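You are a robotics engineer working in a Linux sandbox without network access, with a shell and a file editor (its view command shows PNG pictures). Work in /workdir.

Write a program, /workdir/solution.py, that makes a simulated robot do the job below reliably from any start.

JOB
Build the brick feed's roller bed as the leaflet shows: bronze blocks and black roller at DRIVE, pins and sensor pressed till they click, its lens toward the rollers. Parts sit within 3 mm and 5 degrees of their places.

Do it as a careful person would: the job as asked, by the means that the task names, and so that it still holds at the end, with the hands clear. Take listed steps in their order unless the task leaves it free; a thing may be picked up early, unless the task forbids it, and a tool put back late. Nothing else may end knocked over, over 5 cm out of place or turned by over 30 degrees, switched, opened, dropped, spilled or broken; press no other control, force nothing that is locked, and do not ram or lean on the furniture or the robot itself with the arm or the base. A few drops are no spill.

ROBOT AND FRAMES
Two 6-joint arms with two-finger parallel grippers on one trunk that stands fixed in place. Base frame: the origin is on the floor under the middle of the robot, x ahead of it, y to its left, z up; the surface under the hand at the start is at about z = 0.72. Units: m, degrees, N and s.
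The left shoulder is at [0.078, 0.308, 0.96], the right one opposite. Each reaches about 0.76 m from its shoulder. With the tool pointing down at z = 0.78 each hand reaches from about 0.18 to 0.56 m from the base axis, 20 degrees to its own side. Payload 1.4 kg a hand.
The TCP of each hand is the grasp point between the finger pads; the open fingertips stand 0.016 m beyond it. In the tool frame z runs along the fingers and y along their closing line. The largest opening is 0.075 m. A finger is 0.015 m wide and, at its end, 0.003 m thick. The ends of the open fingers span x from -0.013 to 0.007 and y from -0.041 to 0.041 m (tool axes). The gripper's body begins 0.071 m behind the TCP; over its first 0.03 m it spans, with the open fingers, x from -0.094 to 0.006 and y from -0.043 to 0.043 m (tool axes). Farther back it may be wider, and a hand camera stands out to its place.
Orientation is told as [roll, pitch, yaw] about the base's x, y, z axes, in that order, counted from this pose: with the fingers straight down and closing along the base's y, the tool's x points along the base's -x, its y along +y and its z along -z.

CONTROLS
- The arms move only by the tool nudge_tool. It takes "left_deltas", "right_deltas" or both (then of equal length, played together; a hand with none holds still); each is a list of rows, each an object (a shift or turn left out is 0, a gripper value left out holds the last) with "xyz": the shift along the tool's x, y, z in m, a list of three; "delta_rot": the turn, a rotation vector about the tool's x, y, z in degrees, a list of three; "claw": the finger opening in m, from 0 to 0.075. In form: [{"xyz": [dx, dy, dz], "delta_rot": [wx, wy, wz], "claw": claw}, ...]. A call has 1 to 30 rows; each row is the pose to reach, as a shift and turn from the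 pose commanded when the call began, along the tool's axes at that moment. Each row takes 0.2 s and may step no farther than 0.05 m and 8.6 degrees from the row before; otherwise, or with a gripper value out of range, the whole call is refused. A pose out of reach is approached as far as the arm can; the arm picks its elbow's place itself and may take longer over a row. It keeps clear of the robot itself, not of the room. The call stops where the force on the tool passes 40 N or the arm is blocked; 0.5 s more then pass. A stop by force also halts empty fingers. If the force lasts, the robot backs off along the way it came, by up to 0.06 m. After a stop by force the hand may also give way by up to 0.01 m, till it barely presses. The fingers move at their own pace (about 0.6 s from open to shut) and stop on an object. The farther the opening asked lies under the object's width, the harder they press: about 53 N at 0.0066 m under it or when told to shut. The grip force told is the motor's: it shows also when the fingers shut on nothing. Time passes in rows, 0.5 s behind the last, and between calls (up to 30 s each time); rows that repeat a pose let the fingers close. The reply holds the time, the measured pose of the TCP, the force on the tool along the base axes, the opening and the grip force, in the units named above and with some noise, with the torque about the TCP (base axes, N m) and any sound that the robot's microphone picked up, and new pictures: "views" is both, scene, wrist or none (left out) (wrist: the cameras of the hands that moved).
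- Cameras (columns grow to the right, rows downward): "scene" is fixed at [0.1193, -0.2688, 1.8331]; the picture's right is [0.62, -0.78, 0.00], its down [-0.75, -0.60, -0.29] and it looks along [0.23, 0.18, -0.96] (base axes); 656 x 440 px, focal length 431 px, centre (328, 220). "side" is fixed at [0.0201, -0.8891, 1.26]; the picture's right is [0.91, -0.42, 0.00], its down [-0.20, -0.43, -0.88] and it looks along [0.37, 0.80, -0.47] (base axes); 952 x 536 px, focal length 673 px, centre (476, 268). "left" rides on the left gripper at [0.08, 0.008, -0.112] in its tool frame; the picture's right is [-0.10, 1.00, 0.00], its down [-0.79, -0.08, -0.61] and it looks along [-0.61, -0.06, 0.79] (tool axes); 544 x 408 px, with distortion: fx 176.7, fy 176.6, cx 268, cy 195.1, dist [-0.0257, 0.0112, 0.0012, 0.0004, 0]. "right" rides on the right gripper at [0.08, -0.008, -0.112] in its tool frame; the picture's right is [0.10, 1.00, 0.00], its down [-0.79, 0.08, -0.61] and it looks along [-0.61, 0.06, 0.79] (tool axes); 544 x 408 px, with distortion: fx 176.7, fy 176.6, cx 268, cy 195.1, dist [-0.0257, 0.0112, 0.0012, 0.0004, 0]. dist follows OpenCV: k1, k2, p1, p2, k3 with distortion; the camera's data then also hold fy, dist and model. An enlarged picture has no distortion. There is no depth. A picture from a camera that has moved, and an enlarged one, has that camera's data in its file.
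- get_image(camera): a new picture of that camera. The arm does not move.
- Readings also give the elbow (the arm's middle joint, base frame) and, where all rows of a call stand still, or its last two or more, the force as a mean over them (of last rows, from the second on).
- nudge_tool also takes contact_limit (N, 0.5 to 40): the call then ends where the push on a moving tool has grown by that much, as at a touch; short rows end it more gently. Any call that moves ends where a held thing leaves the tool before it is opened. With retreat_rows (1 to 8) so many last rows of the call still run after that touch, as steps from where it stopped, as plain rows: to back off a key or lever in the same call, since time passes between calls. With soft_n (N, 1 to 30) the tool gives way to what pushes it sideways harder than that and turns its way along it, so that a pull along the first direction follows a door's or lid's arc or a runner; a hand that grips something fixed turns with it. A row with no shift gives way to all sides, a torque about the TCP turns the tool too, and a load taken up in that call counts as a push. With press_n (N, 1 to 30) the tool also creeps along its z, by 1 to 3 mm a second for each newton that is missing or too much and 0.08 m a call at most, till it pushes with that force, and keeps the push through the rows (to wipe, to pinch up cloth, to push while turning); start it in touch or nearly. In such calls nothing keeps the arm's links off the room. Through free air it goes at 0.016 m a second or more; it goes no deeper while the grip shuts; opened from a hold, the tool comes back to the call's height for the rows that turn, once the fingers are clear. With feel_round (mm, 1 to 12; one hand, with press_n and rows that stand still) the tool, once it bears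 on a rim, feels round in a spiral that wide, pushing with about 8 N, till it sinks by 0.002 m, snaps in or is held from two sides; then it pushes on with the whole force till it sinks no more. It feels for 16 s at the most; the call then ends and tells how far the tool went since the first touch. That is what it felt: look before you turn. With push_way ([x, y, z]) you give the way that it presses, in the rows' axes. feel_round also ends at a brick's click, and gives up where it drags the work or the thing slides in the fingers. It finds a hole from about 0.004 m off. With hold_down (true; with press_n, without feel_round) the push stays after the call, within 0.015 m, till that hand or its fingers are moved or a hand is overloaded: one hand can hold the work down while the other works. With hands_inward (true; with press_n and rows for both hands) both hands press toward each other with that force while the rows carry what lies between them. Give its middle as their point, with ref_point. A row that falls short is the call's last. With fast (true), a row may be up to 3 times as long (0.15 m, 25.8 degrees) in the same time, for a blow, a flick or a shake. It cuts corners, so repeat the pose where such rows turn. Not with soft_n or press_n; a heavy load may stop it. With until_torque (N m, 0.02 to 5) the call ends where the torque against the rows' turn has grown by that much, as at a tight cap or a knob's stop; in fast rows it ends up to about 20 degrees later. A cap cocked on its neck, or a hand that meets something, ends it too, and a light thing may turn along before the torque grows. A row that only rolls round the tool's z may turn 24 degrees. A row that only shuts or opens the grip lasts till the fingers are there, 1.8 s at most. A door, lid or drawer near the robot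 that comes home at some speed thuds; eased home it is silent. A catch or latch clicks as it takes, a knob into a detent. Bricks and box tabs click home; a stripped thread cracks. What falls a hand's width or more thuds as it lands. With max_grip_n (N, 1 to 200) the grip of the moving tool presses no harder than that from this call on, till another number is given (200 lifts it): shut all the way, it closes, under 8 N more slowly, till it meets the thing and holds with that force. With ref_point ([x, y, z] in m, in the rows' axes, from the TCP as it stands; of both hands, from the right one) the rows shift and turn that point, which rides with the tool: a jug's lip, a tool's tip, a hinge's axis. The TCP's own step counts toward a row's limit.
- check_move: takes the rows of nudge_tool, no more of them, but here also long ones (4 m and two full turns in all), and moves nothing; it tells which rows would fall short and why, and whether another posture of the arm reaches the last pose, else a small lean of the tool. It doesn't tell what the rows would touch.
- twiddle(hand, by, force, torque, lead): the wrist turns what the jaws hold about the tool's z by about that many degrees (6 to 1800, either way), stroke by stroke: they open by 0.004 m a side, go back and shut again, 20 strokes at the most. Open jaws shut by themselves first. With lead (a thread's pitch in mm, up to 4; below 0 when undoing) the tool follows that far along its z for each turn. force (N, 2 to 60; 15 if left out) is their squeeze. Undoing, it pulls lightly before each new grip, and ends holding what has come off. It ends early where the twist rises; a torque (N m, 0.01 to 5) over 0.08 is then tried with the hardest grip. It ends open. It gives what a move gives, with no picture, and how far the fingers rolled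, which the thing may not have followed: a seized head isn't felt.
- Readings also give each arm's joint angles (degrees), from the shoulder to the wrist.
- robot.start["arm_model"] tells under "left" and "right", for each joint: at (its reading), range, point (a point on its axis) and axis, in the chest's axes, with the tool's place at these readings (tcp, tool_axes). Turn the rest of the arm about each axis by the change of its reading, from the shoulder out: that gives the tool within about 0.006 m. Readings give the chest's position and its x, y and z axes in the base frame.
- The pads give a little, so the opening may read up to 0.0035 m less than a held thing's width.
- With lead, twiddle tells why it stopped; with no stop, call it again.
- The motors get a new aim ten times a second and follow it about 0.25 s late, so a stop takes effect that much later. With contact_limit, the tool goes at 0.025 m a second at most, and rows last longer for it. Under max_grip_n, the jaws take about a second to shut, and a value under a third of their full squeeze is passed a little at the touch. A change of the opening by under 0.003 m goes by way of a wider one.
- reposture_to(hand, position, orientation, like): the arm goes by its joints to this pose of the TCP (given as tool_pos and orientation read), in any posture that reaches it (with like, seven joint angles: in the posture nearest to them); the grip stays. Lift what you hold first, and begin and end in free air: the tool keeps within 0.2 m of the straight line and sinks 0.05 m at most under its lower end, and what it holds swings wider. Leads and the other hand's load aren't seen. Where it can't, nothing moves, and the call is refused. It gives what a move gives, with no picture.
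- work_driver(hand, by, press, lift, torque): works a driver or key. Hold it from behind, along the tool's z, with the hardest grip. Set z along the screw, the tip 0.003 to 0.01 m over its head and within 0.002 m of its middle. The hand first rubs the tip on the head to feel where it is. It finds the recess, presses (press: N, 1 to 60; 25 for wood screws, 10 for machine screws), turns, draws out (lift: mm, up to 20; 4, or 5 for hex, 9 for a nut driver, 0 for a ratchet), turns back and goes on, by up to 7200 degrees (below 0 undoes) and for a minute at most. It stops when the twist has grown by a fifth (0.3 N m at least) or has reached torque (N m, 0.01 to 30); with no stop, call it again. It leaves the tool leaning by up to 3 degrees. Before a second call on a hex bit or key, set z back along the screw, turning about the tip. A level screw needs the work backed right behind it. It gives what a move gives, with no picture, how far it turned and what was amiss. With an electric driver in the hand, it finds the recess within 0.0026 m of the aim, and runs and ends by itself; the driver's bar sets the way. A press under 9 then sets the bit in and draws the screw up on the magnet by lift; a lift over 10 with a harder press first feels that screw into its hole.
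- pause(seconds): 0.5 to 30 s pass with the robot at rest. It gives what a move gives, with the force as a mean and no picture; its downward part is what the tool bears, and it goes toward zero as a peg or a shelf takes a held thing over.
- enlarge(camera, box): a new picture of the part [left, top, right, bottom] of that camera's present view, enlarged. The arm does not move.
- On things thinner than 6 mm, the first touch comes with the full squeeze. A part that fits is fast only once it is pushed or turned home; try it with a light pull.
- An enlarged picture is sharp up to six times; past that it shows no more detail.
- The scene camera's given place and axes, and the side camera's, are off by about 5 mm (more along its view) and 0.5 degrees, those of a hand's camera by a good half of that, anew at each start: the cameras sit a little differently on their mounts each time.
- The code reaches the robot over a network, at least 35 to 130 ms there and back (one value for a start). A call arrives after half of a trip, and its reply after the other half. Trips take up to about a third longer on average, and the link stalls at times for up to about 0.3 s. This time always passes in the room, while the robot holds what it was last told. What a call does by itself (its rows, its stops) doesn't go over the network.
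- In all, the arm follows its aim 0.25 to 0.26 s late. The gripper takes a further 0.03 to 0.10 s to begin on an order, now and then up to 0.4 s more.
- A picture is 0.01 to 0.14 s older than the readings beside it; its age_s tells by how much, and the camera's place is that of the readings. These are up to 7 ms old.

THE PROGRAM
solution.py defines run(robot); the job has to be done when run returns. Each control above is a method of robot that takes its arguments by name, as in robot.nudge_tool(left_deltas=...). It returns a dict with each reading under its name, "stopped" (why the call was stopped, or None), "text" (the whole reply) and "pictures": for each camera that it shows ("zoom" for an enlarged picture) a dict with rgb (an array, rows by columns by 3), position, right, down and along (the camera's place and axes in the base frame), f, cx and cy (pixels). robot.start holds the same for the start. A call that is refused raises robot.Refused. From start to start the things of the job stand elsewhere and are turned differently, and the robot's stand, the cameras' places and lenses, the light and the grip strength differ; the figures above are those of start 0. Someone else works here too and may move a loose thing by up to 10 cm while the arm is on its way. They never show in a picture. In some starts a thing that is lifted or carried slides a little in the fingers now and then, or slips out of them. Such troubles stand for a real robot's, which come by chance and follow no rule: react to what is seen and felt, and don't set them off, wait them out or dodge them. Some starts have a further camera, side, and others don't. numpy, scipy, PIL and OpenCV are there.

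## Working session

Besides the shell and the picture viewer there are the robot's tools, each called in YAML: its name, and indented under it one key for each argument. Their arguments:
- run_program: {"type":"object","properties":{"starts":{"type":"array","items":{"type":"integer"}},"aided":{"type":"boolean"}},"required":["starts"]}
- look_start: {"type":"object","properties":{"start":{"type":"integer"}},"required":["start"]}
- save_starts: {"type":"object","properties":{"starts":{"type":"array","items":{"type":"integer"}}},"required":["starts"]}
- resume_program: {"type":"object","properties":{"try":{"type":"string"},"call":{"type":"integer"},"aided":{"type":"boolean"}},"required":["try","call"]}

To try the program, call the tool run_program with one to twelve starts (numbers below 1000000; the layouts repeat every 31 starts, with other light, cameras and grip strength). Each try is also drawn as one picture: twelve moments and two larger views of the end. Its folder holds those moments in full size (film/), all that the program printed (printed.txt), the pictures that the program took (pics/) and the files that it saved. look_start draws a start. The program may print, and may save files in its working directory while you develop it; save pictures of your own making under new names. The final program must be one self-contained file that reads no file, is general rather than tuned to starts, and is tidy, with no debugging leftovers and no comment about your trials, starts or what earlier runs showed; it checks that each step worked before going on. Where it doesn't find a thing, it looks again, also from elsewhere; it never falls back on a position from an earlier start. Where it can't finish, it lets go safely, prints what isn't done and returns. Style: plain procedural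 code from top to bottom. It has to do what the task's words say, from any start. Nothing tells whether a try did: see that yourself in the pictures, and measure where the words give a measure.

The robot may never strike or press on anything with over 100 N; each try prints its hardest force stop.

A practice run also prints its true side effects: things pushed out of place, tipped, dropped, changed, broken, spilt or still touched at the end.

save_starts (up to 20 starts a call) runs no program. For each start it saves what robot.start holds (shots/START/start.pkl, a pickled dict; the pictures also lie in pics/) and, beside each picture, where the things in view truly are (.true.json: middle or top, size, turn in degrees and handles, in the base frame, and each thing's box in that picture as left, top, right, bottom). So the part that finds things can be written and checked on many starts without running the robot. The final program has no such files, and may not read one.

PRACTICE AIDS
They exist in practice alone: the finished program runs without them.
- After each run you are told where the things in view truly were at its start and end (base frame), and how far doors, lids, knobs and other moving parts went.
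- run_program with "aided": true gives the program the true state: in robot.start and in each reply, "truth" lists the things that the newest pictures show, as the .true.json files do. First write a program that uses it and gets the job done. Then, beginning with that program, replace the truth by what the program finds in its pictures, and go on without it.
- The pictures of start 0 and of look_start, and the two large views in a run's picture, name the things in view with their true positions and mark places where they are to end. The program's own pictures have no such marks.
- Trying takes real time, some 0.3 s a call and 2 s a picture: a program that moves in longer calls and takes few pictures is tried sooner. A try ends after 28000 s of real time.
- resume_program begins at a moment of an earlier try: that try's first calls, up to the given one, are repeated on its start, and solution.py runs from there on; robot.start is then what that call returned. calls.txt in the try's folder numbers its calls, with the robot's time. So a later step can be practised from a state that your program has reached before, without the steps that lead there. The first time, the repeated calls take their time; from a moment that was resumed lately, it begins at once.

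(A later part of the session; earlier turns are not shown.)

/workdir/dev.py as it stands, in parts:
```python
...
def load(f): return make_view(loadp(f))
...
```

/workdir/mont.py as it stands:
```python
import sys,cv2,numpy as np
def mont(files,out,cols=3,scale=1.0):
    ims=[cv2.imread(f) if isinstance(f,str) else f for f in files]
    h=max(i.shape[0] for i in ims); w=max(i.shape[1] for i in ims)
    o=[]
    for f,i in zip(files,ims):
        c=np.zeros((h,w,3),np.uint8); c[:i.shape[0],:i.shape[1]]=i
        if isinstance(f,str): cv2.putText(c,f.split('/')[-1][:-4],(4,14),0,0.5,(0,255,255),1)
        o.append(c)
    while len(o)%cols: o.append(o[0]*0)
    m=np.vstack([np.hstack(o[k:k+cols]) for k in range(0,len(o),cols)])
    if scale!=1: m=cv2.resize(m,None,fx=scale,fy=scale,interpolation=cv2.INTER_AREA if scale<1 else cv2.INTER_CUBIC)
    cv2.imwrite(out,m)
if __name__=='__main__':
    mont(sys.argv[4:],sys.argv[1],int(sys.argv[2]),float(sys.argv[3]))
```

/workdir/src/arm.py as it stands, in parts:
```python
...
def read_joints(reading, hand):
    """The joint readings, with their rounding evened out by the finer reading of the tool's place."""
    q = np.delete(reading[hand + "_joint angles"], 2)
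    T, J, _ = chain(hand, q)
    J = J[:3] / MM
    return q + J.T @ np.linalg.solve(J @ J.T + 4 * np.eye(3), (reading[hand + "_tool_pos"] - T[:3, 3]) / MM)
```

run_program:
  starts: [1,3,6,9,14,16]

```text
start 1: the program ran to its end; ended at 2160 s after 1131 calls; force stops 2, the hardest at 43 N; side effects: none; picture: runs/015_start1/film.png
truly, at the start (base frame, m): bronze bearing block middle [0.32, 0.269, 0.733], turned -133.0 degrees; bronze bearing block middle [0.379, 0.286, 0.733], turned 64.0 degrees; nylon bearing block middle [0.446, 0.321, 0.733], turned -122.0 degrees; nylon bearing block middle [0.48, 0.247, 0.733], turned -108.0 degrees; nylon bearing block middle [0.644, 0.335, 0.733], turned -79.0 degrees; nylon bearing block middle [0.501, 0.307, 0.733], turned 72.0 degrees; nylon bearing block middle [0.705, 0.319, 0.733], turned -13.0 degrees; nylon bearing block middle [0.768, 0.25, 0.733], turned 100.0 degrees; drive roller middle [0.41, -0.281, 0.74], turned 180.0 degrees; steel roller middle [0.477, -0.275, 0.74], turned 180.0 degrees; steel roller middle [0.543, -0.275, 0.74], turned 180.0 degrees; steel roller middle [0.61, -0.275, 0.74], turned 180.0 degrees; keeper bar middle [0.51, 0.205, 0.733], turned 0.0 degrees; keeper bar middle [0.51, 0.159, 0.733], turned 0.0 degrees; lock pin middle [0.293, 0.056, 0.728], turned 120.0 degrees; lock pin middle [0.419, 0.011, 0.728], turned 25.0 degrees
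truly, at the end (base frame, m): bronze bearing block middle [0.45, 0.08, 0.763], turned 90.0 degrees; bronze bearing block middle [0.59, 0.08, 0.763], turned 90.0 degrees; nylon bearing block middle [0.45, 0.02, 0.763], turned 90.0 degrees; nylon bearing block middle [0.45, -0.04, 0.763], turned 90.0 degrees; nylon bearing block middle [0.59, 0.019, 0.763], turned -90.0 degrees; nylon bearing block middle [0.45, -0.1, 0.763], turned -90.0 degrees; nylon bearing block middle [0.59, -0.04, 0.763], turned 90.0 degrees; nylon bearing block middle [0.59, -0.1, 0.763], turned -90.0 degrees; drive roller middle [0.526, 0.08, 0.767], turned -90.0 degrees; steel roller middle [0.519, -0.1, 0.767], turned 90.0 degrees; steel roller middle [0.52, -0.04, 0.767], turned 90.0 degrees; steel roller middle [0.52, 0.019, 0.767], turned 90.0 degrees; keeper bar middle [0.45, -0.01, 0.781], turned -90.0 degrees; keeper bar middle [0.59, -0.011, 0.781], turned -90.0 degrees; lock pin middle [0.59, 0.112, 0.786], turned 10.0 degrees; lock pin middle [0.45, -0.132, 0.785], turned 154.0 degrees
Trying again: a bronze block is not in the fingers as it should be
Trying again: the fingers missed a bronze block
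Trying again: a nylon block does not go in
Trying again: stopped in row 6 (left hand): the held thing left the tool; the commanded pose is now the measured one
Trying again: a pin does not go in
Trying again: a pin does not go in
Trying again: stopped in row 4 (right hand): the force on the tool passed its limit at 43 N (the readings are from after the stop); the commanded pose is now the measured one
Trying again: stopped in row 4 (right hand): the force on the tool passed its limit at 41 N (the readings are from after the stop); the commanded pose is now the measured one
The roller bed is built.

start 3: the program ran to its end; ended at 2058 s after 1105 calls; force stops 0; side effects: none; picture: runs/015_start3/film.png
truly, at the start (base frame, m): bronze bearing block middle [0.249, 0.157, 0.733], turned -130.0 degrees; bronze bearing block middle [0.309, 0.127, 0.733], turned 2.0 degrees; nylon bearing block middle [0.433, 0.256, 0.733], turned 109.0 degrees; nylon bearing block middle [0.434, 0.207, 0.733], turned -84.0 degrees; nylon bearing block middle [0.682, 0.32, 0.733], turned -23.0 degrees; nylon bearing block middle [0.556, 0.24, 0.733], turned -79.0 degrees; nylon bearing block middle [0.632, 0.301, 0.733], turned 69.0 degrees; nylon bearing block middle [0.629, 0.21, 0.733], turned 53.0 degrees; drive roller middle [0.41, -0.331, 0.74], turned 180.0 degrees; steel roller middle [0.477, -0.325, 0.74], turned 180.0 degrees; steel roller middle [0.543, -0.325, 0.74], turned 180.0 degrees; steel roller middle [0.61, -0.325, 0.74], turned 180.0 degrees; keeper bar middle [0.492, 0.158, 0.733], turned -1.0 degrees; keeper bar middle [0.499, 0.105, 0.733], turned 3.0 degrees; lock pin middle [0.383, 0.068, 0.728], turned 45.0 degrees; lock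 pin middle [0.28, -0.043, 0.728], turned 87.0 degrees
truly, at the end (base frame, m): bronze bearing block middle [0.59, 0.03, 0.763], turned 90.0 degrees; bronze bearing block middle [0.45, 0.029, 0.763], turned -90.0 degrees; nylon bearing block middle [0.45, -0.03, 0.763], turned 90.0 degrees; nylon bearing block middle [0.45, -0.09, 0.763], turned -90.0 degrees; nylon bearing block middle [0.59, -0.151, 0.763], turned 90.0 degrees; nylon bearing block middle [0.59, -0.09, 0.763], turned 90.0 degrees; nylon bearing block middle [0.59, -0.03, 0.763], turned 90.0 degrees; nylon bearing block middle [0.45, -0.151, 0.763], turned 90.0 degrees; drive roller middle [0.525, 0.029, 0.767], turned -90.0 degrees; steel roller middle [0.519, -0.03, 0.767], turned 90.0 degrees; steel roller middle [0.52, -0.151, 0.767], turned 90.0 degrees; steel roller middle [0.52, -0.09, 0.767], turned -90.0 degrees; keeper bar middle [0.45, -0.06, 0.781], turned -90.0 degrees; keeper bar middle [0.59, -0.06, 0.781], turned 90.0 degrees; lock pin middle [0.45, 0.062, 0.785], turned -43.0 degrees; lock pin middle [0.625, -0.182, 0.728], turned 84.0 degrees
Trying again: a nylon block does not go in
Trying again: a pin is not in its place
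Trying again: a pin can't be reached
Trying again: a pin can't be reached
Trying again: a pin can't be reached
Trying again: a pin can't be reached
Trying again: a pin can't be reached
Trying again: a pin can't be reached
Trying again: a pin can't be reached
Trying again: a pin can't be reached
Not done: 1 x pin, 1 x sensor

start 6: the program ran to its end; ended at 1876 s after 845 calls; force stops 0; side effects: none; picture: runs/015_start6/film.png
truly, at the start (base frame, m): bronze bearing block middle [0.224, 0.197, 0.733], turned 161.0 degrees; bronze bearing block middle [0.329, 0.221, 0.733], turned -126.0 degrees; nylon bearing block middle [0.54, 0.266, 0.733], turned 22.0 degrees; nylon bearing block middle [0.506, 0.21, 0.733], turned -92.0 degrees; nylon bearing block middle [0.697, 0.293, 0.733], turned -125.0 degrees; nylon bearing block middle [0.616, 0.232, 0.733], turned -21.0 degrees; nylon bearing block middle [0.609, 0.297, 0.733], turned 146.0 degrees; nylon bearing block middle [0.682, 0.2, 0.733], turned -24.0 degrees; drive roller middle [0.46, -0.331, 0.74], turned 180.0 degrees; steel roller middle [0.527, -0.325, 0.74], turned 180.0 degrees; steel roller middle [0.593, -0.325, 0.74], turned 180.0 degrees; steel roller middle [0.66, -0.325, 0.74], turned 180.0 degrees; keeper bar middle [0.56, 0.155, 0.733], turned 0.0 degrees; keeper bar middle [0.56, 0.109, 0.733], turned 0.0 degrees; lock pin middle [0.357, -0.004, 0.728], turned -147.0 degrees; lock pin middle [0.428, 0.073, 0.728], turned -106.0 degrees
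truly, at the end (base frame, m): bronze bearing block middle [0.64, 0.03, 0.763], turned -90.0 degrees; bronze bearing block middle [0.5, 0.03, 0.763], turned 90.0 degrees; nylon bearing block middle [0.5, -0.03, 0.763], turned -90.0 degrees; nylon bearing block middle [0.5, -0.15, 0.763], turned -90.0 degrees; nylon bearing block middle [0.64, -0.091, 0.763], turned 90.0 degrees; nylon bearing block middle [0.64, -0.15, 0.763], turned -90.0 degrees; nylon bearing block middle [0.64, -0.03, 0.763], turned 89.0 degrees; nylon bearing block middle [0.5, -0.091, 0.763], turned 90.0 degrees; drive roller middle [0.575, 0.03, 0.767], turned -90.0 degrees; steel roller middle [0.569, -0.15, 0.767], turned -90.0 degrees; steel roller middle [0.593, -0.325, 0.74], turned 180.0 degrees; steel roller middle [0.569, -0.091, 0.767], turned 90.0 degrees; keeper bar middle [0.56, 0.155, 0.733], turned 0.0 degrees; keeper bar middle [0.56, 0.109, 0.733], turned 0.0 degrees; lock pin middle [0.357, -0.004, 0.728], turned -147.0 degrees; lock pin middle [0.428, 0.073, 0.728], turned -106.0 degrees
Trying again: a nylon block does not go in
Trying again: a steel roller is not where it was
Trying again: a steel roller can't be reached
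Trying again: a steel roller is missing
Trying again: a steel roller is missing
Trying again: a steel roller is missing
Trying again: a steel roller is missing
Trying again: a steel roller is missing
Trying again: a steel roller can't be reached
Not done: 1 x steel roller, 2 x bar, 4 x pin, 1 x sensor

start 9: the program ran to its end; ended at 1271 s after 647 calls; force stops 0; side effects: none; picture: runs/015_start9/film.png
truly, at the start (base frame, m): bronze bearing block middle [0.346, 0.271, 0.733], turned -79.0 degrees; bronze bearing block middle [0.302, 0.217, 0.733], turned -165.0 degrees; nylon bearing block middle [0.572, 0.36, 0.733], turned 46.0 degrees; nylon bearing block middle [0.486, 0.309, 0.733], turned -93.0 degrees; nylon bearing block middle [0.652, 0.256, 0.733], turned -121.0 degrees; nylon bearing block middle [0.554, 0.257, 0.733], turned -85.0 degrees; nylon bearing block middle [0.675, 0.346, 0.733], turned 85.0 degrees; nylon bearing block middle [0.559, 0.307, 0.733], turned -78.0 degrees; drive roller middle [0.41, -0.281, 0.74], turned 180.0 degrees; steel roller middle [0.477, -0.275, 0.74], turned 180.0 degrees; steel roller middle [0.543, -0.275, 0.74], turned 180.0 degrees; steel roller middle [0.61, -0.275, 0.74], turned 180.0 degrees; keeper bar middle [0.51, 0.205, 0.733], turned 0.0 degrees; keeper bar middle [0.51, 0.159, 0.733], turned 0.0 degrees; lock pin middle [0.294, 0.131, 0.728], turned 143.0 degrees; lock pin middle [0.278, 0.005, 0.728], turned 139.0 degrees
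truly, at the end (base frame, m): bronze bearing block middle [0.59, 0.08, 0.763], turned -90.0 degrees; bronze bearing block middle [0.45, 0.08, 0.763], turned 90.0 degrees; nylon bearing block middle [0.45, -0.04, 0.763], turned -90.0 degrees; nylon bearing block middle [0.45, 0.02, 0.763], turned -90.0 degrees; nylon bearing block middle [0.59, -0.04, 0.763], turned -90.0 degrees; nylon bearing block middle [0.59, 0.02, 0.763], turned -90.0 degrees; nylon bearing block middle [0.59, -0.101, 0.763], turned 90.0 degrees; nylon bearing block middle [0.45, -0.1, 0.763], turned -90.0 degrees; drive roller middle [0.526, 0.08, 0.767], turned -90.0 degrees; steel roller middle [0.519, -0.1, 0.767], turned 90.0 degrees; steel roller middle [0.52, -0.041, 0.767], turned 90.0 degrees; steel roller middle [0.52, 0.02, 0.767], turned 90.0 degrees; keeper bar middle [0.45, -0.01, 0.781], turned -90.0 degrees; keeper bar middle [0.59, -0.011, 0.781], turned -90.0 degrees; lock pin middle [0.59, 0.112, 0.786], turned 14.0 degrees; lock pin middle [0.45, 0.112, 0.785], turned -56.0 degrees
The roller bed is built.

start 14: the program ran to its end; ended at 1485 s after 759 calls; force stops 0; side effects: none; picture: runs/015_start14/film.png
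truly, at the start (base frame, m): bronze bearing block middle [0.276, 0.258, 0.733], turned 99.0 degrees; bronze bearing block middle [0.351, 0.304, 0.733], turned -87.0 degrees; nylon bearing block middle [0.504, 0.325, 0.733], turned -85.0 degrees; nylon bearing block middle [0.449, 0.293, 0.733], turned -82.0 degrees; nylon bearing block middle [0.583, 0.405, 0.733], turned -38.0 degrees; nylon bearing block middle [0.404, 0.276, 0.733], turned 147.0 degrees; nylon bearing block middle [0.74, 0.328, 0.733], turned 90.0 degrees; nylon bearing block middle [0.535, 0.267, 0.733], turned -121.0 degrees; drive roller middle [0.41, -0.281, 0.74], turned 180.0 degrees; steel roller middle [0.477, -0.275, 0.74], turned 180.0 degrees; steel roller middle [0.543, -0.275, 0.74], turned 180.0 degrees; steel roller middle [0.61, -0.275, 0.74], turned 180.0 degrees; keeper bar middle [0.517, 0.21, 0.733], turned 0.0 degrees; keeper bar middle [0.5, 0.154, 0.733], turned 3.0 degrees; lock pin middle [0.197, 0.049, 0.728], turned 21.0 degrees; lock pin middle [0.274, -0.003, 0.728], turned -155.0 degrees
truly, at the end (base frame, m): bronze bearing block middle [0.59, 0.08, 0.763], turned -90.0 degrees; bronze bearing block middle [0.45, 0.08, 0.763], turned 90.0 degrees; nylon bearing block middle [0.45, 0.019, 0.763], turned -90.0 degrees; nylon bearing block middle [0.59, 0.02, 0.763], turned -90.0 degrees; nylon bearing block middle [0.59, -0.04, 0.763], turned -90.0 degrees; nylon bearing block middle [0.45, -0.04, 0.763], turned 90.0 degrees; nylon bearing block middle [0.59, -0.1, 0.763], turned -90.0 degrees; nylon bearing block middle [0.45, -0.101, 0.763], turned 90.0 degrees; drive roller middle [0.525, 0.08, 0.767], turned -90.0 degrees; steel roller middle [0.52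, -0.1, 0.767], turned 90.0 degrees; steel roller middle [0.521, 0.02, 0.767], turned 90.0 degrees; steel roller middle [0.519, -0.04, 0.767], turned 90.0 degrees; keeper bar middle [0.45, -0.011, 0.781], turned -90.0 degrees; keeper bar middle [0.59, -0.01, 0.781], turned 90.0 degrees; lock pin middle [0.45, 0.112, 0.785], turned -7.0 degrees; lock pin middle [0.59, 0.112, 0.785], turned 7.0 degrees
Trying again: stopped in row 26 (right hand): the held thing left the tool; the commanded pose is now the measured one
Trying again: a pin can't be reached
Trying again: a pin can't be reached
Trying again: a pin can't be reached
Trying again: a pin can't be reached
Trying again: a pin can't be reached
Trying again: a pin can't be reached
Trying again: a pin can't be reached
Trying again: a pin can't be reached
Not done: 1 x pin, 1 x sensor

start 16: the program ran to its end; ended at 1879 s after 902 calls; force stops 0; side effects: none; picture: runs/015_start16/film.png
truly, at the start (base frame, m): bronze bearing block middle [0.347, 0.078, 0.733], turned -76.0 degrees; bronze bearing block middle [0.396, 0.062, 0.733], turned -102.0 degrees; nylon bearing block middle [0.473, 0.11, 0.733], turned 100.0 degrees; nylon bearing block middle [0.601, 0.057, 0.733], turned 84.0 degrees; nylon bearing block middle [0.634, 0.117, 0.733], turned 68.0 degrees; nylon bearing block middle [0.54, 0.108, 0.733], turned -37.0 degrees; nylon bearing block middle [0.579, 0.234, 0.733], turned -167.0 degrees; nylon bearing block middle [0.697, -0.028, 0.733], turned 75.0 degrees; drive roller middle [0.41, -0.481, 0.74], turned 180.0 degrees; steel roller middle [0.477, -0.475, 0.74], turned 180.0 degrees; steel roller middle [0.543, -0.475, 0.74], turned 180.0 degrees; steel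 roller middle [0.61, -0.475, 0.74], turned 180.0 degrees; keeper bar middle [0.51, 0.005, 0.733], turned 0.0 degrees; keeper bar middle [0.51, -0.041, 0.733], turned 0.0 degrees; lock pin middle [0.3, -0.186, 0.728], turned -147.0 degrees; lock pin middle [0.347, -0.179, 0.728], turned 19.0 degrees
truly, at the end (base frame, m): bronze bearing block middle [0.45, -0.121, 0.763], turned -90.0 degrees; bronze bearing block middle [0.59, -0.121, 0.763], turned -90.0 degrees; nylon bearing block middle [0.59, -0.241, 0.763], turned 90.0 degrees; nylon bearing block middle [0.45, -0.18, 0.763], turned 90.0 degrees; nylon bearing block middle [0.45, -0.24, 0.763], turned -90.0 degrees; nylon bearing block middle [0.59, -0.181, 0.763], turned -90.0 degrees; nylon bearing block middle [0.59, -0.301, 0.763], turned -90.0 degrees; nylon bearing block middle [0.449, -0.301, 0.763], turned -90.0 degrees; drive roller middle [0.525, -0.121, 0.767], turned -90.0 degrees; steel roller middle [0.52, -0.18, 0.767], turned -90.0 degrees; steel roller middle [0.519, -0.24, 0.767], turned -90.0 degrees; steel roller middle [0.519, -0.301, 0.767], turned 90.0 degrees; keeper bar middle [0.59, -0.21, 0.781], turned 90.0 degrees; keeper bar middle [0.45, -0.21, 0.781], turned -90.0 degrees; lock pin middle [0.45, -0.088, 0.785], turned -20.0 degrees; lock pin middle [0.59, -0.332, 0.785], turned 128.0 degrees
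Trying again: a nylon block is not where it was
Trying again: a pin does not go in
The roller bed is built.
```

```bash
cd /workdir; cat /tmp/t3.txt; for s in 1 3 6 9 14 16; do tail -1 runs/015_start$s/log.txt; done; ls runs/015_start9 | grep -v "^o0\|^state"; ls runs/015_start9/film
```

```text
2 (0.57,-0.05) br:.. ny:...... dr:. st:... ba:.2.2rs(39/0) pi:...3.6rs(24/0) se:. 88s
3 (0.52,-0.06) br:.. ny:...... dr:. st:... ba:.1.8rs(25/5) pi:.... se:. 175s
5 (0.56,-0.17) br:.. ny:.....1.9ls(55/0) dr:. st:... ba:.. pi:...2.7rs(26/-9) se:. 112s
7 (0.52,-0.20) br:.. ny:...... dr:. st:... ba:.. pi:.... se:. 90s
10 (0.51,-0.06) br:.. ny:...... dr:. st:... ba:.. pi:.... se:. 120s
12 (0.56,-0.07) br:.. ny:.....1.7ls(55/0) dr:. st:... ba:.2.3rs(49/0) pi:.... se:. 93s
13 (0.52,-0.17) br:.. ny:.....2.2ls(55/0) dr:. st:... ba:.. pi:.... se:. 102s
14 (0.53,-0.01) br:.. ny:...... dr:. st:... ba:.. pi:..2.4ls(-20/-20)3.7rs(-14/-10) se:. 115s
15 (0.54,-0.06) br:.. ny:...... dr:. st:... ba:.. pi:...3.5rs(24/0) se:. 105s
17 (0.52,-0.11) br:.. ny:...... dr:. st:... ba:.. pi:...3.2rs(39/0) se:. 141s
18 (0.50,-0.00) br:.. ny:...... dr:. st:... ba:.. pi:.... se:. 103s
19 (0.53,0.00) br:.. ny:...... dr:. st:... ba:.6.3lR(29/0) pi:..5.2rR(26/-10)NO(416,-4) se:. 133s
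8 (0.53,-0.12) br:.. ny:.....3.6lR(58/22) dr:. st:... ba:.. pi:.... se:. 118s
1131 end 2866.05
1105 end 2623.43
845 end 2445.87
647 end 1749.39
759 end 2080.67
902 end 2420.81
calls.txt
film
film.png
log.txt
pics
printed.txt
raw.pkl
solution.py
00_0s.png
01_71s.png
02_99s.png
03_150s.png
04_219s.png
05_317s.png
06_395s.png
07_563s.png
08_782s.png
09_1025s.png
10_1137s.png
11_1271s.png
```

View /workdir/runs/015_start9/film.png

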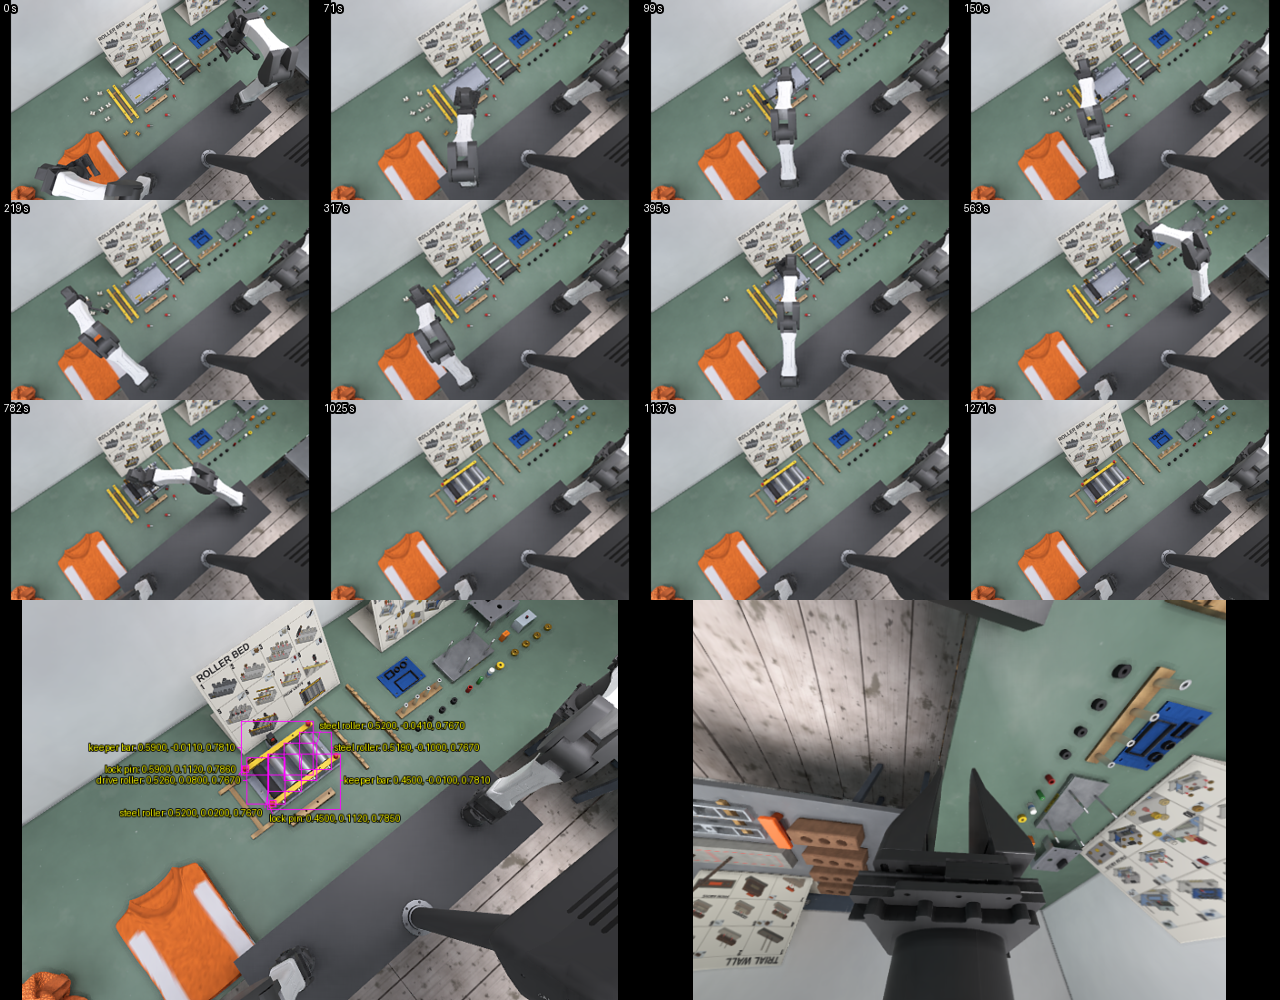

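```bash
cd /workdir; for s in 1 3 6 9 14 16; do echo == $s; grep -E "MISHAP|BUILT|Trace|Error" runs/015_start$s/log.txt | awk '{printf "%s; ", substr($0,1,46)}' | sed 's/BUILT //g; s/ block//g'; echo; done
```

```text
== 1
39 MISHAP a bronze is not in the fingers; 84 bronze; 92 MISHAP the fingers missed a bronze; 155 bronze; 182 nylon; 210 nylon; 239 nylon; 265 nylon; 351 MISHAP a nylon does not go in; 444 nylon; 500 nylon; 525 drive roller; 552 steel roller; 586 steel roller; 677 steel roller; 719 bar; 761 bar; 793 pin; 845 pin; 861 MISHAP stopped in row 6 (left hand): the h; 949 pin; 963 MISHAP a pin does not go in; 1006 MISHAP a pin does not go in; 1014 MISHAP stopped in row 4 (right hand): the; 1022 MISHAP stopped in row 4 (right hand): the; 1096 pin; 1125 sensor; 
== 3
55 bronze; 94 bronze; 123 nylon; 150 nylon; 242 MISHAP a nylon does not go in; 346 nylon; 377 nylon; 419 nylon; 470 nylon; 527 drive roller; 615 steel roller; 666 steel roller; 694 steel roller; 722 bar; 757 bar; 786 pin; 816 pin; 867 MISHAP a pin is not in its place; 939 pin; 939 MISHAP a pin can't be reached; 964 MISHAP a pin can't be reached; 988 MISHAP a pin can't be reached; 1012 MISHAP a pin can't be reached; 1037 MISHAP a pin can't be reached; 1057 MISHAP a pin can't be reached; 1076 MISHAP a pin can't be reached; 1100 MISHAP a pin can't be reached; 
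== 6
54 bronze; 96 bronze; 124 nylon; 215 MISHAP a nylon does not go in; 273 nylon; 302 nylon; 332 nylon; 381 nylon; 434 nylon; 462 drive roller; 532 steel roller; 535 MISHAP a steel roller is not where it was; 627 steel roller; 644 MISHAP a steel roller can't be reached; 677 MISHAP a steel roller is missing; 710 MISHAP a steel roller is missing; 743 MISHAP a steel roller is missing; 776 MISHAP a steel roller is missing; 809 MISHAP a steel roller is missing; 840 MISHAP a steel roller can't be reached; 
== 9
53 bronze; 80 bronze; 106 nylon; 133 nylon; 161 nylon; 187 nylon; 214 nylon; 242 nylon; 279 drive roller; 326 steel roller; 357 steel roller; 407 steel roller; 434 bar; 462 bar; 492 pin; 525 pin; 573 pin; 609 pin; 641 sensor; 
== 14
53 bronze; 116 bronze; 144 nylon; 170 nylon; 199 nylon; 226 nylon; 252 nylon; 304 nylon; 330 drive roller; 387 steel roller; 435 steel roller; 462 steel roller; 489 bar; 527 bar; 560 pin; 592 pin; 634 pin; 666 MISHAP stopped in row 26 (right hand): the; 682 MISHAP a pin can't be reached; 693 MISHAP a pin can't be reached; 704 MISHAP a pin can't be reached; 715 MISHAP a pin can't be reached; 726 MISHAP a pin can't be reached; 737 MISHAP a pin can't be reached; 748 MISHAP a pin can't be reached; 759 MISHAP a pin can't be reached; 
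== 16
55 bronze; 80 bronze; 83 MISHAP a nylon is not where it was; 127 nylon; 153 nylon; 189 nylon; 238 nylon; 287 nylon; 337 nylon; 392 drive roller; 444 steel roller; 468 steel roller; 500 steel roller; 604 bar; 640 bar; 676 pin; 690 MISHAP a pin does not go in; 743 pin; 801 pin; 848 pin; 897 sensor; 
```

```bash
cd /workdir; sed -n 1,75p runs/015_start1/log.txt | cut -c1-190
```

```text
2   > nudge_tool l {'views': 'wrist'} F [0.7 0.5 0.8] w 75.00 g 0.00  
3   see tips 0.96 [ 5.1  0.6  1.6  0.2 -0.2  0.2]
6   > nudge_tool r {'views': 'wrist'} F [ 0.4 -0.3  0. ] w 75.00 g 0.10  
7   see tips 0.97 [ 3.7  0.8 -8.8 -0.3 -0.2  0.1]
22 plan bronze block 0 0.26 [376.3 281.5 732.5]
24   see frame 0.89 [-7.7 -5.3  0.4 -1.3  0.7 -2.2]
26   see frame 0.80 [-0.  -5.2  2.1 -0.4  0.   0.1]
28   see frame 0.60 [-3.5  3.8 -2.6  0.3  0.5 -0.1]
30   see frame 0.79 [ 0.7  2.1  1.   0.1 -0.2  0.4]
32   see block 0.91 [-2.7 -2.6 -0.8 -0.4  0.5  0. ]
32 TAKE left 0.27 lean 0.63 cant 0.49 open 34.90 q [ -4.8  35.2 116.9  28.4  88.5  57.2]
34   see block 0.90 [ 0.   0.1 -0.1  0.3 -0.2 -0.1]
36 grasp miss [-0.4  0.3  1.  -0.  -0.1 -0. ]
37   > nudge_tool l {'max_grip_n': 40} F [ 0.2 -1.2  1.7] w 18.10 g 33.00  
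39   see block 0.22 [ 0.1 -0.3  0.   4.4  0.3 -2.8]
39   see block 0.22 [ 0.7  1.5 -0.6  3.8  0.7 -2.5]
39   see block 0.24 [-0.5 -2.1  5.   4.1  0.7 -5.1]
39   see block 0.23 [ 1.   1.4 -1.4  2.8  1.7 -4.2]
39   see block 0.47 [ 6.4 10.8  8.8 -1.1 -0.3 -0.5]
39   see block 0.14 [ -2.9 -14.1   5.4 -10.2   5.   -1.5]
39   see block 0.45 [ 5.7  9.3  4.5 -7.6  3.1 -0.7]
39   see block 0.11 [ 0.3 -0.9  1.5  3.7 -2.2 -2.2]
39 MISHAP a bronze block is not in the fingers as it should be
40   > reposture_to l {} F [-0.4 -0.7  0.9] w 0.00 g 10.40 STOP stopped (left hand): the held thing left the tool; the commanded pose is now the measured one
41   > nudge_tool l {'contact_limit': 30} F [ 0.2  0.3 -1.1] w 0.00 g 10.20  
57 plan bronze block 0 0.26 [317.4 263.8 732.3]
59   see block 0.90 [-2.3 -2.2 -0.5  0.1  0.4 -0.2]
59 TAKE left 0.27 lean 0.72 cant 0.61 open 34.90 q [ -0.3  28.1 130.2  22.2  88.8  44.6]
61   see block 0.88 [-0.3 -0.1  0.3  0.2 -0.2 -0.1]
63 grasp miss [-0.6 -0.6  1.3  0.1 -0.1 -0.1]
64   > nudge_tool l {'max_grip_n': 40} F [0.  0.1 1.9] w 18.10 g 32.10  
66   see block 0.84 [ 0.  -0.4  0.7  0.2 -0.9 -0.1]
66 in hand [ 0.  -0.4  0.7  0.2 -0.9 -0.1]
66 PUT left 0.26 [-70.   90.   61.8   4.7  -4.7 -89.9] q [ 35.6  47.9  79.7  47.5  93.2 -56.3]
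68   see frame 0.82 [ 2.2  0.6  3.8  0.1 -0.1 -0.2]
70   see frame 0.74 [ 0.1  1.1 -0.6  0.1  0.1  0. ]
71   see block 0.82 [ 0.6  0.5 -0.   0.4  0.   0. ]
71 in hand [ 0.6  0.5 -0.   0.4  0.   0. ]
74 hover [0. 0. 0.] [-2.9 -0.  30.5] F [ 0.3 -0.8 -0.6] turn [ 0.  -0.  -0.1]
75 push 22.70 [0. 0. 0.] -> [-4.   0.  23.7] F [-1.8 -0.6  1.6]
76 push 24.20 [ 0.7  0.  -0.3] -> [ 1.   0.9 22.7] F [-1.9  0.7 -0.7]
77 push 19.50 [ 0.4  0.  -1. ] -> [ 0.5 -0.1 18.5] F [-0.8  0.3 -0.8]
78 push 13 [-0. -0. -1.] -> [-0.5  1.   9.6] F [-1.   1.1 -0.9]
79   see block 0.79 [ 0.1 -0.1 -0.6  0.1 -0.1  0.1]
79 in hand [ 0.1 -0.1 -0.6  0.1 -0.1  0.1]
79 in at [-0.4  0.9  9. ]
81   > nudge_tool l {'max_grip_n': 200} F [ 0.6 -1.  -0.7] w 26.90 g 0.10  
83   see frame 0.82 [ 0.1  0.1  0.3  0.  -0.  -0.2]
84   see block 0.93 [-0.2 -1.  -2.7  0.2 -0.1 -0.1]
84   see block 0.92 [ -0.3  -1.9 -10.5   0.2   2.2   0.3]
84 seat [-0.2 -1.  -1.7  0.2 -0.1 -0.1]
84 gap 0.91 False
84 gap 0.91 False
84 BUILT bronze block
84 checkpoint
84 plan bronze block 0 inf [392.3 271.9 728.7]
84 plan bronze block 1 2.04 [392.3 271.9 728.7]
86   see block 0.94 [-3.   2.6 -0.9  0.9 -0.1 -0.3]
86 TAKE left 2.13 lean 15.68 cant 0.40 open 46.40 q [ 11.5  52.2  90.7  50.5  97.  -31.8]
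88   see block 0.00 [ 0.  0.  0.  0. -0.  0.]
91 grasp miss [-0.1 -0.  -0.2  0.2  0.2  0.1]
92   > nudge_tool l {'max_grip_n': 40} F [-0.7 -0.3  0.3] w 0.00 g 13.20  
92 MISHAP the fingers missed a bronze block
94   > nudge_tool l {'max_grip_n': 200} F [-1.6  0.7  0.8] w 6.00 g 0.20  
95   > nudge_tool l {'contact_limit': 30} F [ 0.5  0.5 -0.5] w 6.00 g 0.10  
111 plan bronze block 0 6.13 [313.9 334.3 728.7]
111 plan bronze block 1 1.92 [313.9 334.3 728.7]
113   see block 0.96 [-2.7  3.1  1.   0.3  0.2 -0.7]
113 TAKE left 1.86 lean 30.54 cant -0.16 open 46.40 q [  7.8  50.7 104.7  50.1 106.5 -34.9]
115   see block 0.92 [-0.4  0.2  0.1  0.1 -0.2  0.1]
118 grasp miss [-1.1  0.4  0.2  0.1  0.1  0. ]
119   > nudge_tool l {'max_grip_n': 40} F [-0.1  0.7  0.8] w 29.10 g 32.50  
121   see block 0.78 [-0.1  0.2  0.3  0.4  0.3  0.3]
121 in hand [-0.1  0.2  0.3  0.4  0.3  0.3]
121 direct inf roundabout 1.73
```

```bash
cd /workdir; seg(){ awk -v a=$2 -v b=$3 '$1>=a && $1<=b' runs/015_start$1/log.txt | grep -v "  see\|checkpoint" | cut -c1-${4:-150}; }; seg 1 265 310; echo; seg 3 150 190; echo; seg 6 124 160
```

```text
265 seat [-0.5  0.1 -0.1 -0.  -0.6  0.6]
265 gap 0.50 False
265 gap 0.50 False
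265 BUILT nylon block
265 plan nylon block 0 0.89 [702.6 315.1 733.3]
267 TAKE left 0.90 lean 50.54 cant 0.79 open 34.90 q [ -4.7  68.1  65.2  -2.8  76.  -13.6]
271 grasp miss [-0.8 -0.8 -0.1 -0.   0.3  0. ]
272   > nudge_tool l {'max_grip_n': 40} F [-1.2  0.7  1.6] w 18.10 g 32.20  
274 in hand [-1.2  0.5 -1.3  0.3  1.5 -2.3]
274 PUT left 0.59 [ 70.  -30.   61.8  -4.7  -4.7  89.9] q [ 24.   71.4  43.2  31.5  46.6 -54.8]
279 in hand [-0.5  0.4 -0.   0.   0.1 -0.8]
282 hover [0. 0. 0.] [-3.  -0.7 28.4] F [ 4.5 -1.3  0. ] turn [-0.1 -0.2  0. ]
283 push 22.70 [0. 0. 0.] -> [-0.1 -0.8 30.1] F [-2.7  1.   0.2]
284 push 24.20 [ 0.7  0.  -0.3] -> [ 8.  -0.4 30.1] F [-2.7  1.2  0.2]
285 push 19.50 [ 0.4  0.  -1. ] -> [ 5.4  0.3 25.5] F [-0.7 -0.1  1.5]
286 push 24.20 [ 1.2  0.  -0.3] -> [ 9.1  0.6 27.2] F [ 0.2 -0.1  0.1]
287 push 19.50 [ 0.4  0.  -2. ] -> [ 7.8 -0.7 25. ] F [-1.3  1.4  2. ]
289 hover [-0.   2.3  0. ] [-3.7  2.8 31.7] F [-1.2  0.4 -0.4] turn [0.4 0.2 0.2]
290 push 22.70 [0. 0. 0.] -> [-0.4  0.4 29.7] F [-0.6  0.2  0.5]
291 push 24.20 [ 0.7  0.  -0.3] -> [ 4.7  2.1 30.1] F [-2.2  0.7 -0.8]
292 push 19.50 [ 0.4  0.  -1. ] -> [ 1.8  1.7 23.7] F [0.6 0.8 2.7]
293 push 24.20 [ 1.2  0.  -0.3] -> [10.   1.9 29.5] F [ 0.8  0.2 -0.7]
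294 push 19.50 [ 0.4  0.  -2. ] -> [ 3.7  2.5 25.1] F [-3.   1.7  1.9]
295 hover [ 0.  -2.3  0. ] [-3.3 -2.2 29.7] F [ 2.1 -1.  -0.4] turn [ 0.  -0.2 -0.2]
296 push 22.70 [0. 0. 0.] -> [-0.4 -3.7 29.2] F [-5.5  3.1  0.9]
297 push 24.20 [ 0.7  0.  -0.3] -> [ 5.3 -2.8 30.9] F [-2.8  0.3  0.7]
298 push 19.50 [ 0.4  0.  -1. ] -> [ 3.7 -3.1 24.9] F [-0.9  0.5  1.6]
299 push 24.20 [ 1.2  0.  -0.3] -> [10.3 -3.1 31.1] F [-1.9 -0.1  0.1]
300 push 19.50 [ 0.4  0.  -2. ] -> [ 4.5 -2.6 24.3] F [ 0.4 -0.2  3. ]
300 PUT left 0.73 [ 70.  -30.   61.8  -4.7  -4.7  89.9] q [ 24.3  70.6  44.9  29.6  47.  -53.8]
303 in hand [-0.  -0.   0.1  0.1  0.  -0.5]
309 hover [0. 0. 0.] [-3.9  0.1 30.8] F [-1.5  1.1  0.7] turn [0.1 0.3 0.1]
310 push 22.70 [0. 0. 0.] -> [-0.6 -1.3 29.1] F [ 0.8  0.  -0.5]

150 seat [ 0.  -0.6 -0.4 -0.2  0.   0.2]
150 gap 0.34 False
150 gap 0.34 False
150 BUILT nylon block
150 plan nylon block 0 0.51 [556.2 237.2 732.8]
152 TAKE left 0.59 lean 50.21 cant -0.05 open 34.90 q [ -4.8  66.8  62.3  49.2  41.2 -82.5]
156 grasp miss [0.1 0.2 0.6 0.1 0.1 0. ]
157   > nudge_tool l {'max_grip_n': 40} F [-1.   0.4  0.4] w 17.90 g 33.60  
159 in hand [-0.7 -0.1 -1.2  1.2  0.5 -4.6]
159 PUT left 0.45 [-70.  -90.   61.8  -4.7  -4.7  89.9] q [ 42.   56.5  76.4   6.6  61.4 -35. ]
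164 in hand [-0.3 -0.7 -0.2 -0.8  0.  -0.7]
166 hover [0. 0. 0.] [-2.6  0.  29.6] F [-1.3  1.   0.5] turn [ 0.1  0.2 -0.1]
167 push 22.70 [0. 0. 0.] -> [-1.4 -0.8 25.3] F [-0.8  0.5  1.7]
168 push 24.20 [ 0.7 -0.  -0.3] -> [ 1.4 -0.3 24.9] F [-2.2  1.4  1.1]
169 push 19.50 [ 0.4 -0.  -1. ] -> [ 0.6 -0.8 23.9] F [-2.2  2.4  2.2]
170 push 24.20 [ 1.2 -0.  -0.3] -> [ 1.8 -0.7 24.7] F [-1.3  0.6  0.1]
171 push 19.50 [ 0.4 -0.  -2. ] -> [ 0.2 -0.6 23.4] F [-1.8  2.   5.2]
174 hover [0.  2.3 0. ] [-2.7  2.  30.4] F [ 2.  -1.5 -0.8] turn [ 0.2 -0.  -0. ]
175 push 22.70 [0. 0. 0.] -> [ 0.2 -0.3 30.2] F [ 1.8 -0.3 -0.1]
176 push 24.20 [ 0.7 -0.  -0.3] -> [ 5.8  1.4 29.3] F [-0.3 -0.2  0. ]
177 push 19.50 [ 0.4 -0.  -1. ] -> [ 4.7  2.5 25.8] F [-0.3 -0.1  1.9]
178 push 24.20 [ 1.2 -0.  -0.3] -> [10.8  3.3 28.4] F [-0.7  0.   0.2]
179 push 19.50 [ 0.4 -0.  -2. ] -> [ 6.7  2.7 25.7] F [0.1 0.8 3.9]
181 hover [-0.  -2.3  0. ] [-1.8 -2.3 29.6] F [ 0.9 -0.2 -1.3] turn [-0.  -0.2  0.2]
182 push 22.70 [0. 0. 0.] -> [-0.6 -3.2 30. ] F [ 0.8 -0.3  0.8]
183 push 24.20 [ 0.7 -0.  -0.3] -> [ 4.9 -2.4 31. ] F [-1.4  0.9  0. ]
184 push 19.50 [ 0.4 -0.  -1. ] -> [ 2.8 -1.7 25.5] F [-1.3  1.4  1.9]
185 push 24.20 [ 1.2 -0.  -0.3] -> [ 8.4 -0.9 27.4] F [-1.   1.   0.1]
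186 push 19.50 [ 0.4 -0.  -2. ] -> [ 5.1 -1.1 25.7] F [-1.7  0.6  2.8]
186 PUT left 0.52 [-70.  -90.   61.8  -4.7  -4.7  89.9] q [ 42.4  56.4  76.    7.3  62.4 -34.8]
189 in hand [ 0.1  0.5  0.2  1.5 -0.2 -0.4]

124 seat [ 0.1  1.   0.4 -0.1 -0.5  0.1]
124 gap 0.54 False
124 gap 0.54 False
124 BUILT nylon block
124 plan nylon block 0 0.47 [684.5 212.3 732.7]
126 TAKE left 0.48 lean 50.39 cant 0.26 open 34.90 q [  5.9  66.3  69.3  -3.6  75.8 -12.2]
132 grasp miss [-1.6 -1.  -0.4 -0.3  0.4 -0.3]
133   > nudge_tool l {'max_grip_n': 40} F [-2.8  0.3  1. ] w 17.70 g 34.70  
135 in hand [-0.1 -0.5 -0.9  2.   3.5 -1. ]
135 PUT left 0.63 [-70.  -30.   61.8  -4.7  -4.7  89.9] q [ 32.3  56.4  76.3   8.1  49.3 -44.3]
140 in hand [-0.8 -0.   0.1  0.3  0.1 -1.8]
141 hover [0. 0. 0.] [-3.8 -0.3 28.5] F [ 1.2 -0.8 -2.5] turn [-0.1  0.3 -0.1]
142 push 22.70 [0. 0. 0.] -> [-2.2 -1.1 26.7] F [-0.6 -0.5  1. ]
143 push 24.20 [ 0.7  0.  -0.3] -> [ 2.2  0.4 25.2] F [-2.3  0.6  0.2]
144 push 19.50 [ 0.4  0.  -1. ] -> [ 1.3 -0.  24. ] F [-2.7  2.2  1.7]
145 push 24.20 [ 1.2  0.  -0.3] -> [ 2.7  1.  24.8] F [-1.7 -0.3  1.1]
146 push 19.50 [ 0.4  0.  -2. ] -> [ 0.9  0.5 23. ] F [-1.7  1.8  3.8]
148 hover [-0.   2.3  0. ] [-3.2  2.1 29. ] F [ 1.1 -1.  -0.4] turn [ 0.  -0.  -0.1]
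149 push 22.70 [0. 0. 0.] -> [-3.2  1.2 27.9] F [-1.   0.8 -0.9]
150 push 24.20 [ 0.7  0.  -0.3] -> [ 3.5  2.2 28.5] F [-0.1  1.   0.7]
151 push 19.50 [ 0.4  0.  -1. ] -> [ 1.7  1.7 25. ] F [0.9 0.2 1.1]
152 push 24.20 [ 1.2  0.  -0.3] -> [ 3.2  2.4 26. ] F [-1.6 -0.4 -0.3]
153 push 19.50 [ 0.4  0.  -2. ] -> [ 1.6  2.1 24.5] F [-0.8 -0.2  2.7]
155 hover [ 0.  -2.3  0. ] [-3.  -2.1 31.1] F [ 0.4  0.6 -0.1] turn [0.  0.1 0.1]
156 push 22.70 [0. 0. 0.] -> [-1.1 -3.2 29.2] F [-2.4  2.7  0.6]
157 push 24.20 [ 0.7  0.  -0.3] -> [ 5.1 -2.1 29.2] F [-1.6  0.8 -0.7]
158 push 19.50 [ 0.4  0.  -1. ] -> [ 2.9 -2.3 25.2] F [-1.9  0.9  1.3]
159 push 24.20 [ 1.2  0.  -0.3] -> [ 8.5 -1.6 28.3] F [-1.8  0.2  0.2]
160 push 19.50 [ 0.4  0.  -2. ] -> [ 3.9 -1.4 24.7] F [ 0.5 -0.5  2.1]
160 PUT left 0.61 [-70.  -30.   61.8  -4.7  -4.7  89.9] q [ 32.7  55.7  78.1   5.2  50.5 -42.2]
```

```bash
cd /workdir; cat > j1.py <<'E'
exec(open('dev.py').read())
run,a,b=sys.argv[1],int(sys.argv[2]),int(sys.argv[3])
RAW=pickle.load(open(f'runs/{run}/raw.pkl','rb'))[0]
np.set_printoptions(precision=2,formatter={'float':lambda v:'%6.2f'%v})
prev=None
for i,(n,name,k,r,st) in enumerate(RAW[:-1]):
    if a<=n<=b:
        h=k.get('hand') or ('left' if 'left_deltas' in k else 'right')
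        q=read_joints(r,h); aim,droop=RAW[i+1][4][h]; aim0=st[h][0]
        print(n,'daim',aim-aim0,'dq',q-prev if prev is not None else q,'lag',aim-q,'droop',st[h][1][1:4],'Fz %.1f'%r[h+'_force'][2]); prev=q
E
python j1.py 015_start1 275 299
```

```text
275 daim [ 28.72   5.59 -22.70  33.03 -29.71 -41.19] dq [ 24.14  68.77  40.21  36.53  46.78 -54.49] lag [ -0.13   0.38   1.43  -1.06  -0.46  -0.27] droop [ -0.04  -0.20  -0.20] Fz 0.4
277 daim [  0.29  -0.70   4.78  -4.94  -0.03   0.15] dq [  0.16  -0.23   5.37  -5.42  -0.29  -0.11] lag [  0.00  -0.09   0.85  -0.57  -0.20  -0.01] droop [ -0.13   0.49  -0.53] Fz -0.1
280 daim [  0.41  -1.00   1.64  -1.91   0.81   1.24] dq [  0.29   0.04   1.32  -1.29   0.21   0.80] lag [  0.12  -1.13   1.16  -1.19   0.40   0.43] droop [ -0.13   0.55  -0.45] Fz -0.2
281 daim [ -0.18  -0.32   0.27  -0.32   0.22   0.13] dq [ -0.08  -0.42   1.28  -0.91   0.40   0.40] lag [  0.02  -1.03   0.16  -0.59   0.22   0.16] droop [ -0.53   0.73  -0.72] Fz -1.0
282 daim [  0.07   0.85  -0.89   0.64  -0.14  -0.44] dq [  0.12  -0.03   0.05  -0.67   0.10   0.00] lag [ -0.03  -0.15  -0.79   0.72  -0.01  -0.28] droop [ -0.48   0.32  -0.55] Fz 0.0
283 daim [ -0.10   1.05  -0.37  -0.81  -0.10  -0.02] dq [ -0.14   0.17  -0.53  -0.11  -0.09  -0.00] lag [  0.01   0.73  -0.63   0.02  -0.03  -0.30] droop [ -0.48  -0.54  -0.02] Fz 0.2
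284 daim [ -0.39   0.99  -2.31   1.04   0.79  -0.49] dq [ -0.16   1.39  -2.72   0.68   0.59  -0.40] lag [ -0.23   0.33  -0.23   0.38   0.17  -0.39] droop [ -0.48  -0.54  -0.02] Fz 0.2
285 daim [  0.18   0.71   1.00   0.15  -0.08   0.34] dq [  0.04   0.34   0.01   0.39   0.02  -0.00] lag [ -0.09   0.70   0.77   0.14   0.07  -0.04] droop [ -0.48  -0.54  -0.02] Fz 1.5
286 daim [ -0.32  -1.94  -0.58  -1.06   0.40  -0.51] dq [ -0.12  -0.19   0.33  -0.97   0.17  -0.09] lag [ -0.29  -1.05  -0.15   0.04   0.30  -0.46] droop [ -0.48  -0.54  -0.02] Fz 0.1
287 daim [  0.35   2.34   0.84   1.74   0.20   0.64] dq [  0.13   0.02   0.50  -0.51  -0.08  -0.00] lag [ -0.07   1.27   0.20   2.29   0.58   0.19] droop [ -0.48  -0.54  -0.02] Fz 2.0
288 daim [ -0.09  -4.38   1.69  -0.46  -1.62   0.02] dq [  0.02  -1.74   1.27   1.39  -0.21   0.30] lag [ -0.19  -1.36   0.61   0.44  -0.83  -0.10] droop [ -0.48  -0.54  -0.02] Fz -0.7
289 daim [ -0.03  -0.17   0.46   0.15  -0.30  -0.37] dq [  0.00  -0.41   0.59   0.99  -0.20  -0.10] lag [ -0.22  -1.12   0.48  -0.41  -0.93  -0.36] droop [ -0.62  -0.09   0.11] Fz -0.4
290 daim [  0.02   1.93   0.64  -1.92  -0.20   0.10] dq [ -0.07   0.25   0.64  -2.08  -0.50   0.00] lag [ -0.13   0.55   0.48  -0.24  -0.62  -0.26] droop [ -0.57   0.07  -0.25] Fz 0.5
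291 daim [ -0.41   0.98  -2.79   1.19   0.97  -0.52] dq [ -0.24   1.06  -2.33   1.29   0.31  -0.50] lag [ -0.30   0.47   0.02  -0.34   0.04  -0.28] droop [ -0.57   0.07  -0.25] Fz -0.8
292 daim [  0.20   0.74   0.99  -0.20   0.10   0.44] dq [  0.02   0.45   0.52  -0.60  -0.40   0.50] lag [ -0.11   0.76   0.49   0.06   0.54  -0.34] droop [ -0.57   0.07  -0.25] Fz 2.7
293 daim [ -0.30  -1.59  -1.08  -0.73   0.24  -0.63] dq [ -0.17  -0.28  -0.20  -1.11   0.50  -0.60] lag [ -0.24  -0.55  -0.38   0.44   0.27  -0.37] droop [ -0.57   0.07  -0.25] Fz -0.7
294 daim [  0.37   2.01   1.33   1.68   0.19   0.75] dq [  0.18  -0.08   0.58   0.72   0.09   0.50] lag [ -0.06   1.54   0.37   1.41   0.38  -0.13] droop [ -0.57   0.07  -0.25] Fz 1.9
295 daim [  0.74  -3.44  -0.51  -0.08  -1.25   0.67] dq [  0.58  -0.80   0.30   1.11  -0.20   0.20] lag [  0.10  -1.09  -0.44   0.22  -0.67   0.34] droop [ -0.57   0.07  -0.25] Fz -0.4
296 daim [ -0.16   1.92   0.45  -1.44   0.25   0.11] dq [ -0.01   0.22   0.11  -1.30   0.01   0.60] lag [ -0.04   0.61  -0.10   0.08  -0.42  -0.15] droop [ -0.53  -0.19  -0.11] Fz 0.9
297 daim [ -0.45   1.02  -2.70   1.22   0.71  -0.75] dq [ -0.25   1.22  -2.81   1.48   0.10  -0.50] lag [ -0.24   0.41   0.01  -0.17   0.19  -0.40] droop [ -0.53  -0.19  -0.11] Fz 0.7
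298 daim [  0.23   0.74   1.00  -0.19   0.10   0.28] dq [  0.09   0.36   0.58  -0.71  -0.00  -0.00] lag [ -0.10   0.79   0.43   0.35   0.29  -0.12] droop [ -0.53  -0.19  -0.11] Fz 1.6
299 daim [ -0.34  -1.58  -1.01  -0.66   0.25  -0.46] dq [ -0.17  -0.04  -0.92  -0.15   0.24  -0.41] lag [ -0.27  -0.74   0.34  -0.17   0.29  -0.16] droop [ -0.53  -0.19  -0.11] Fz 0.1
```

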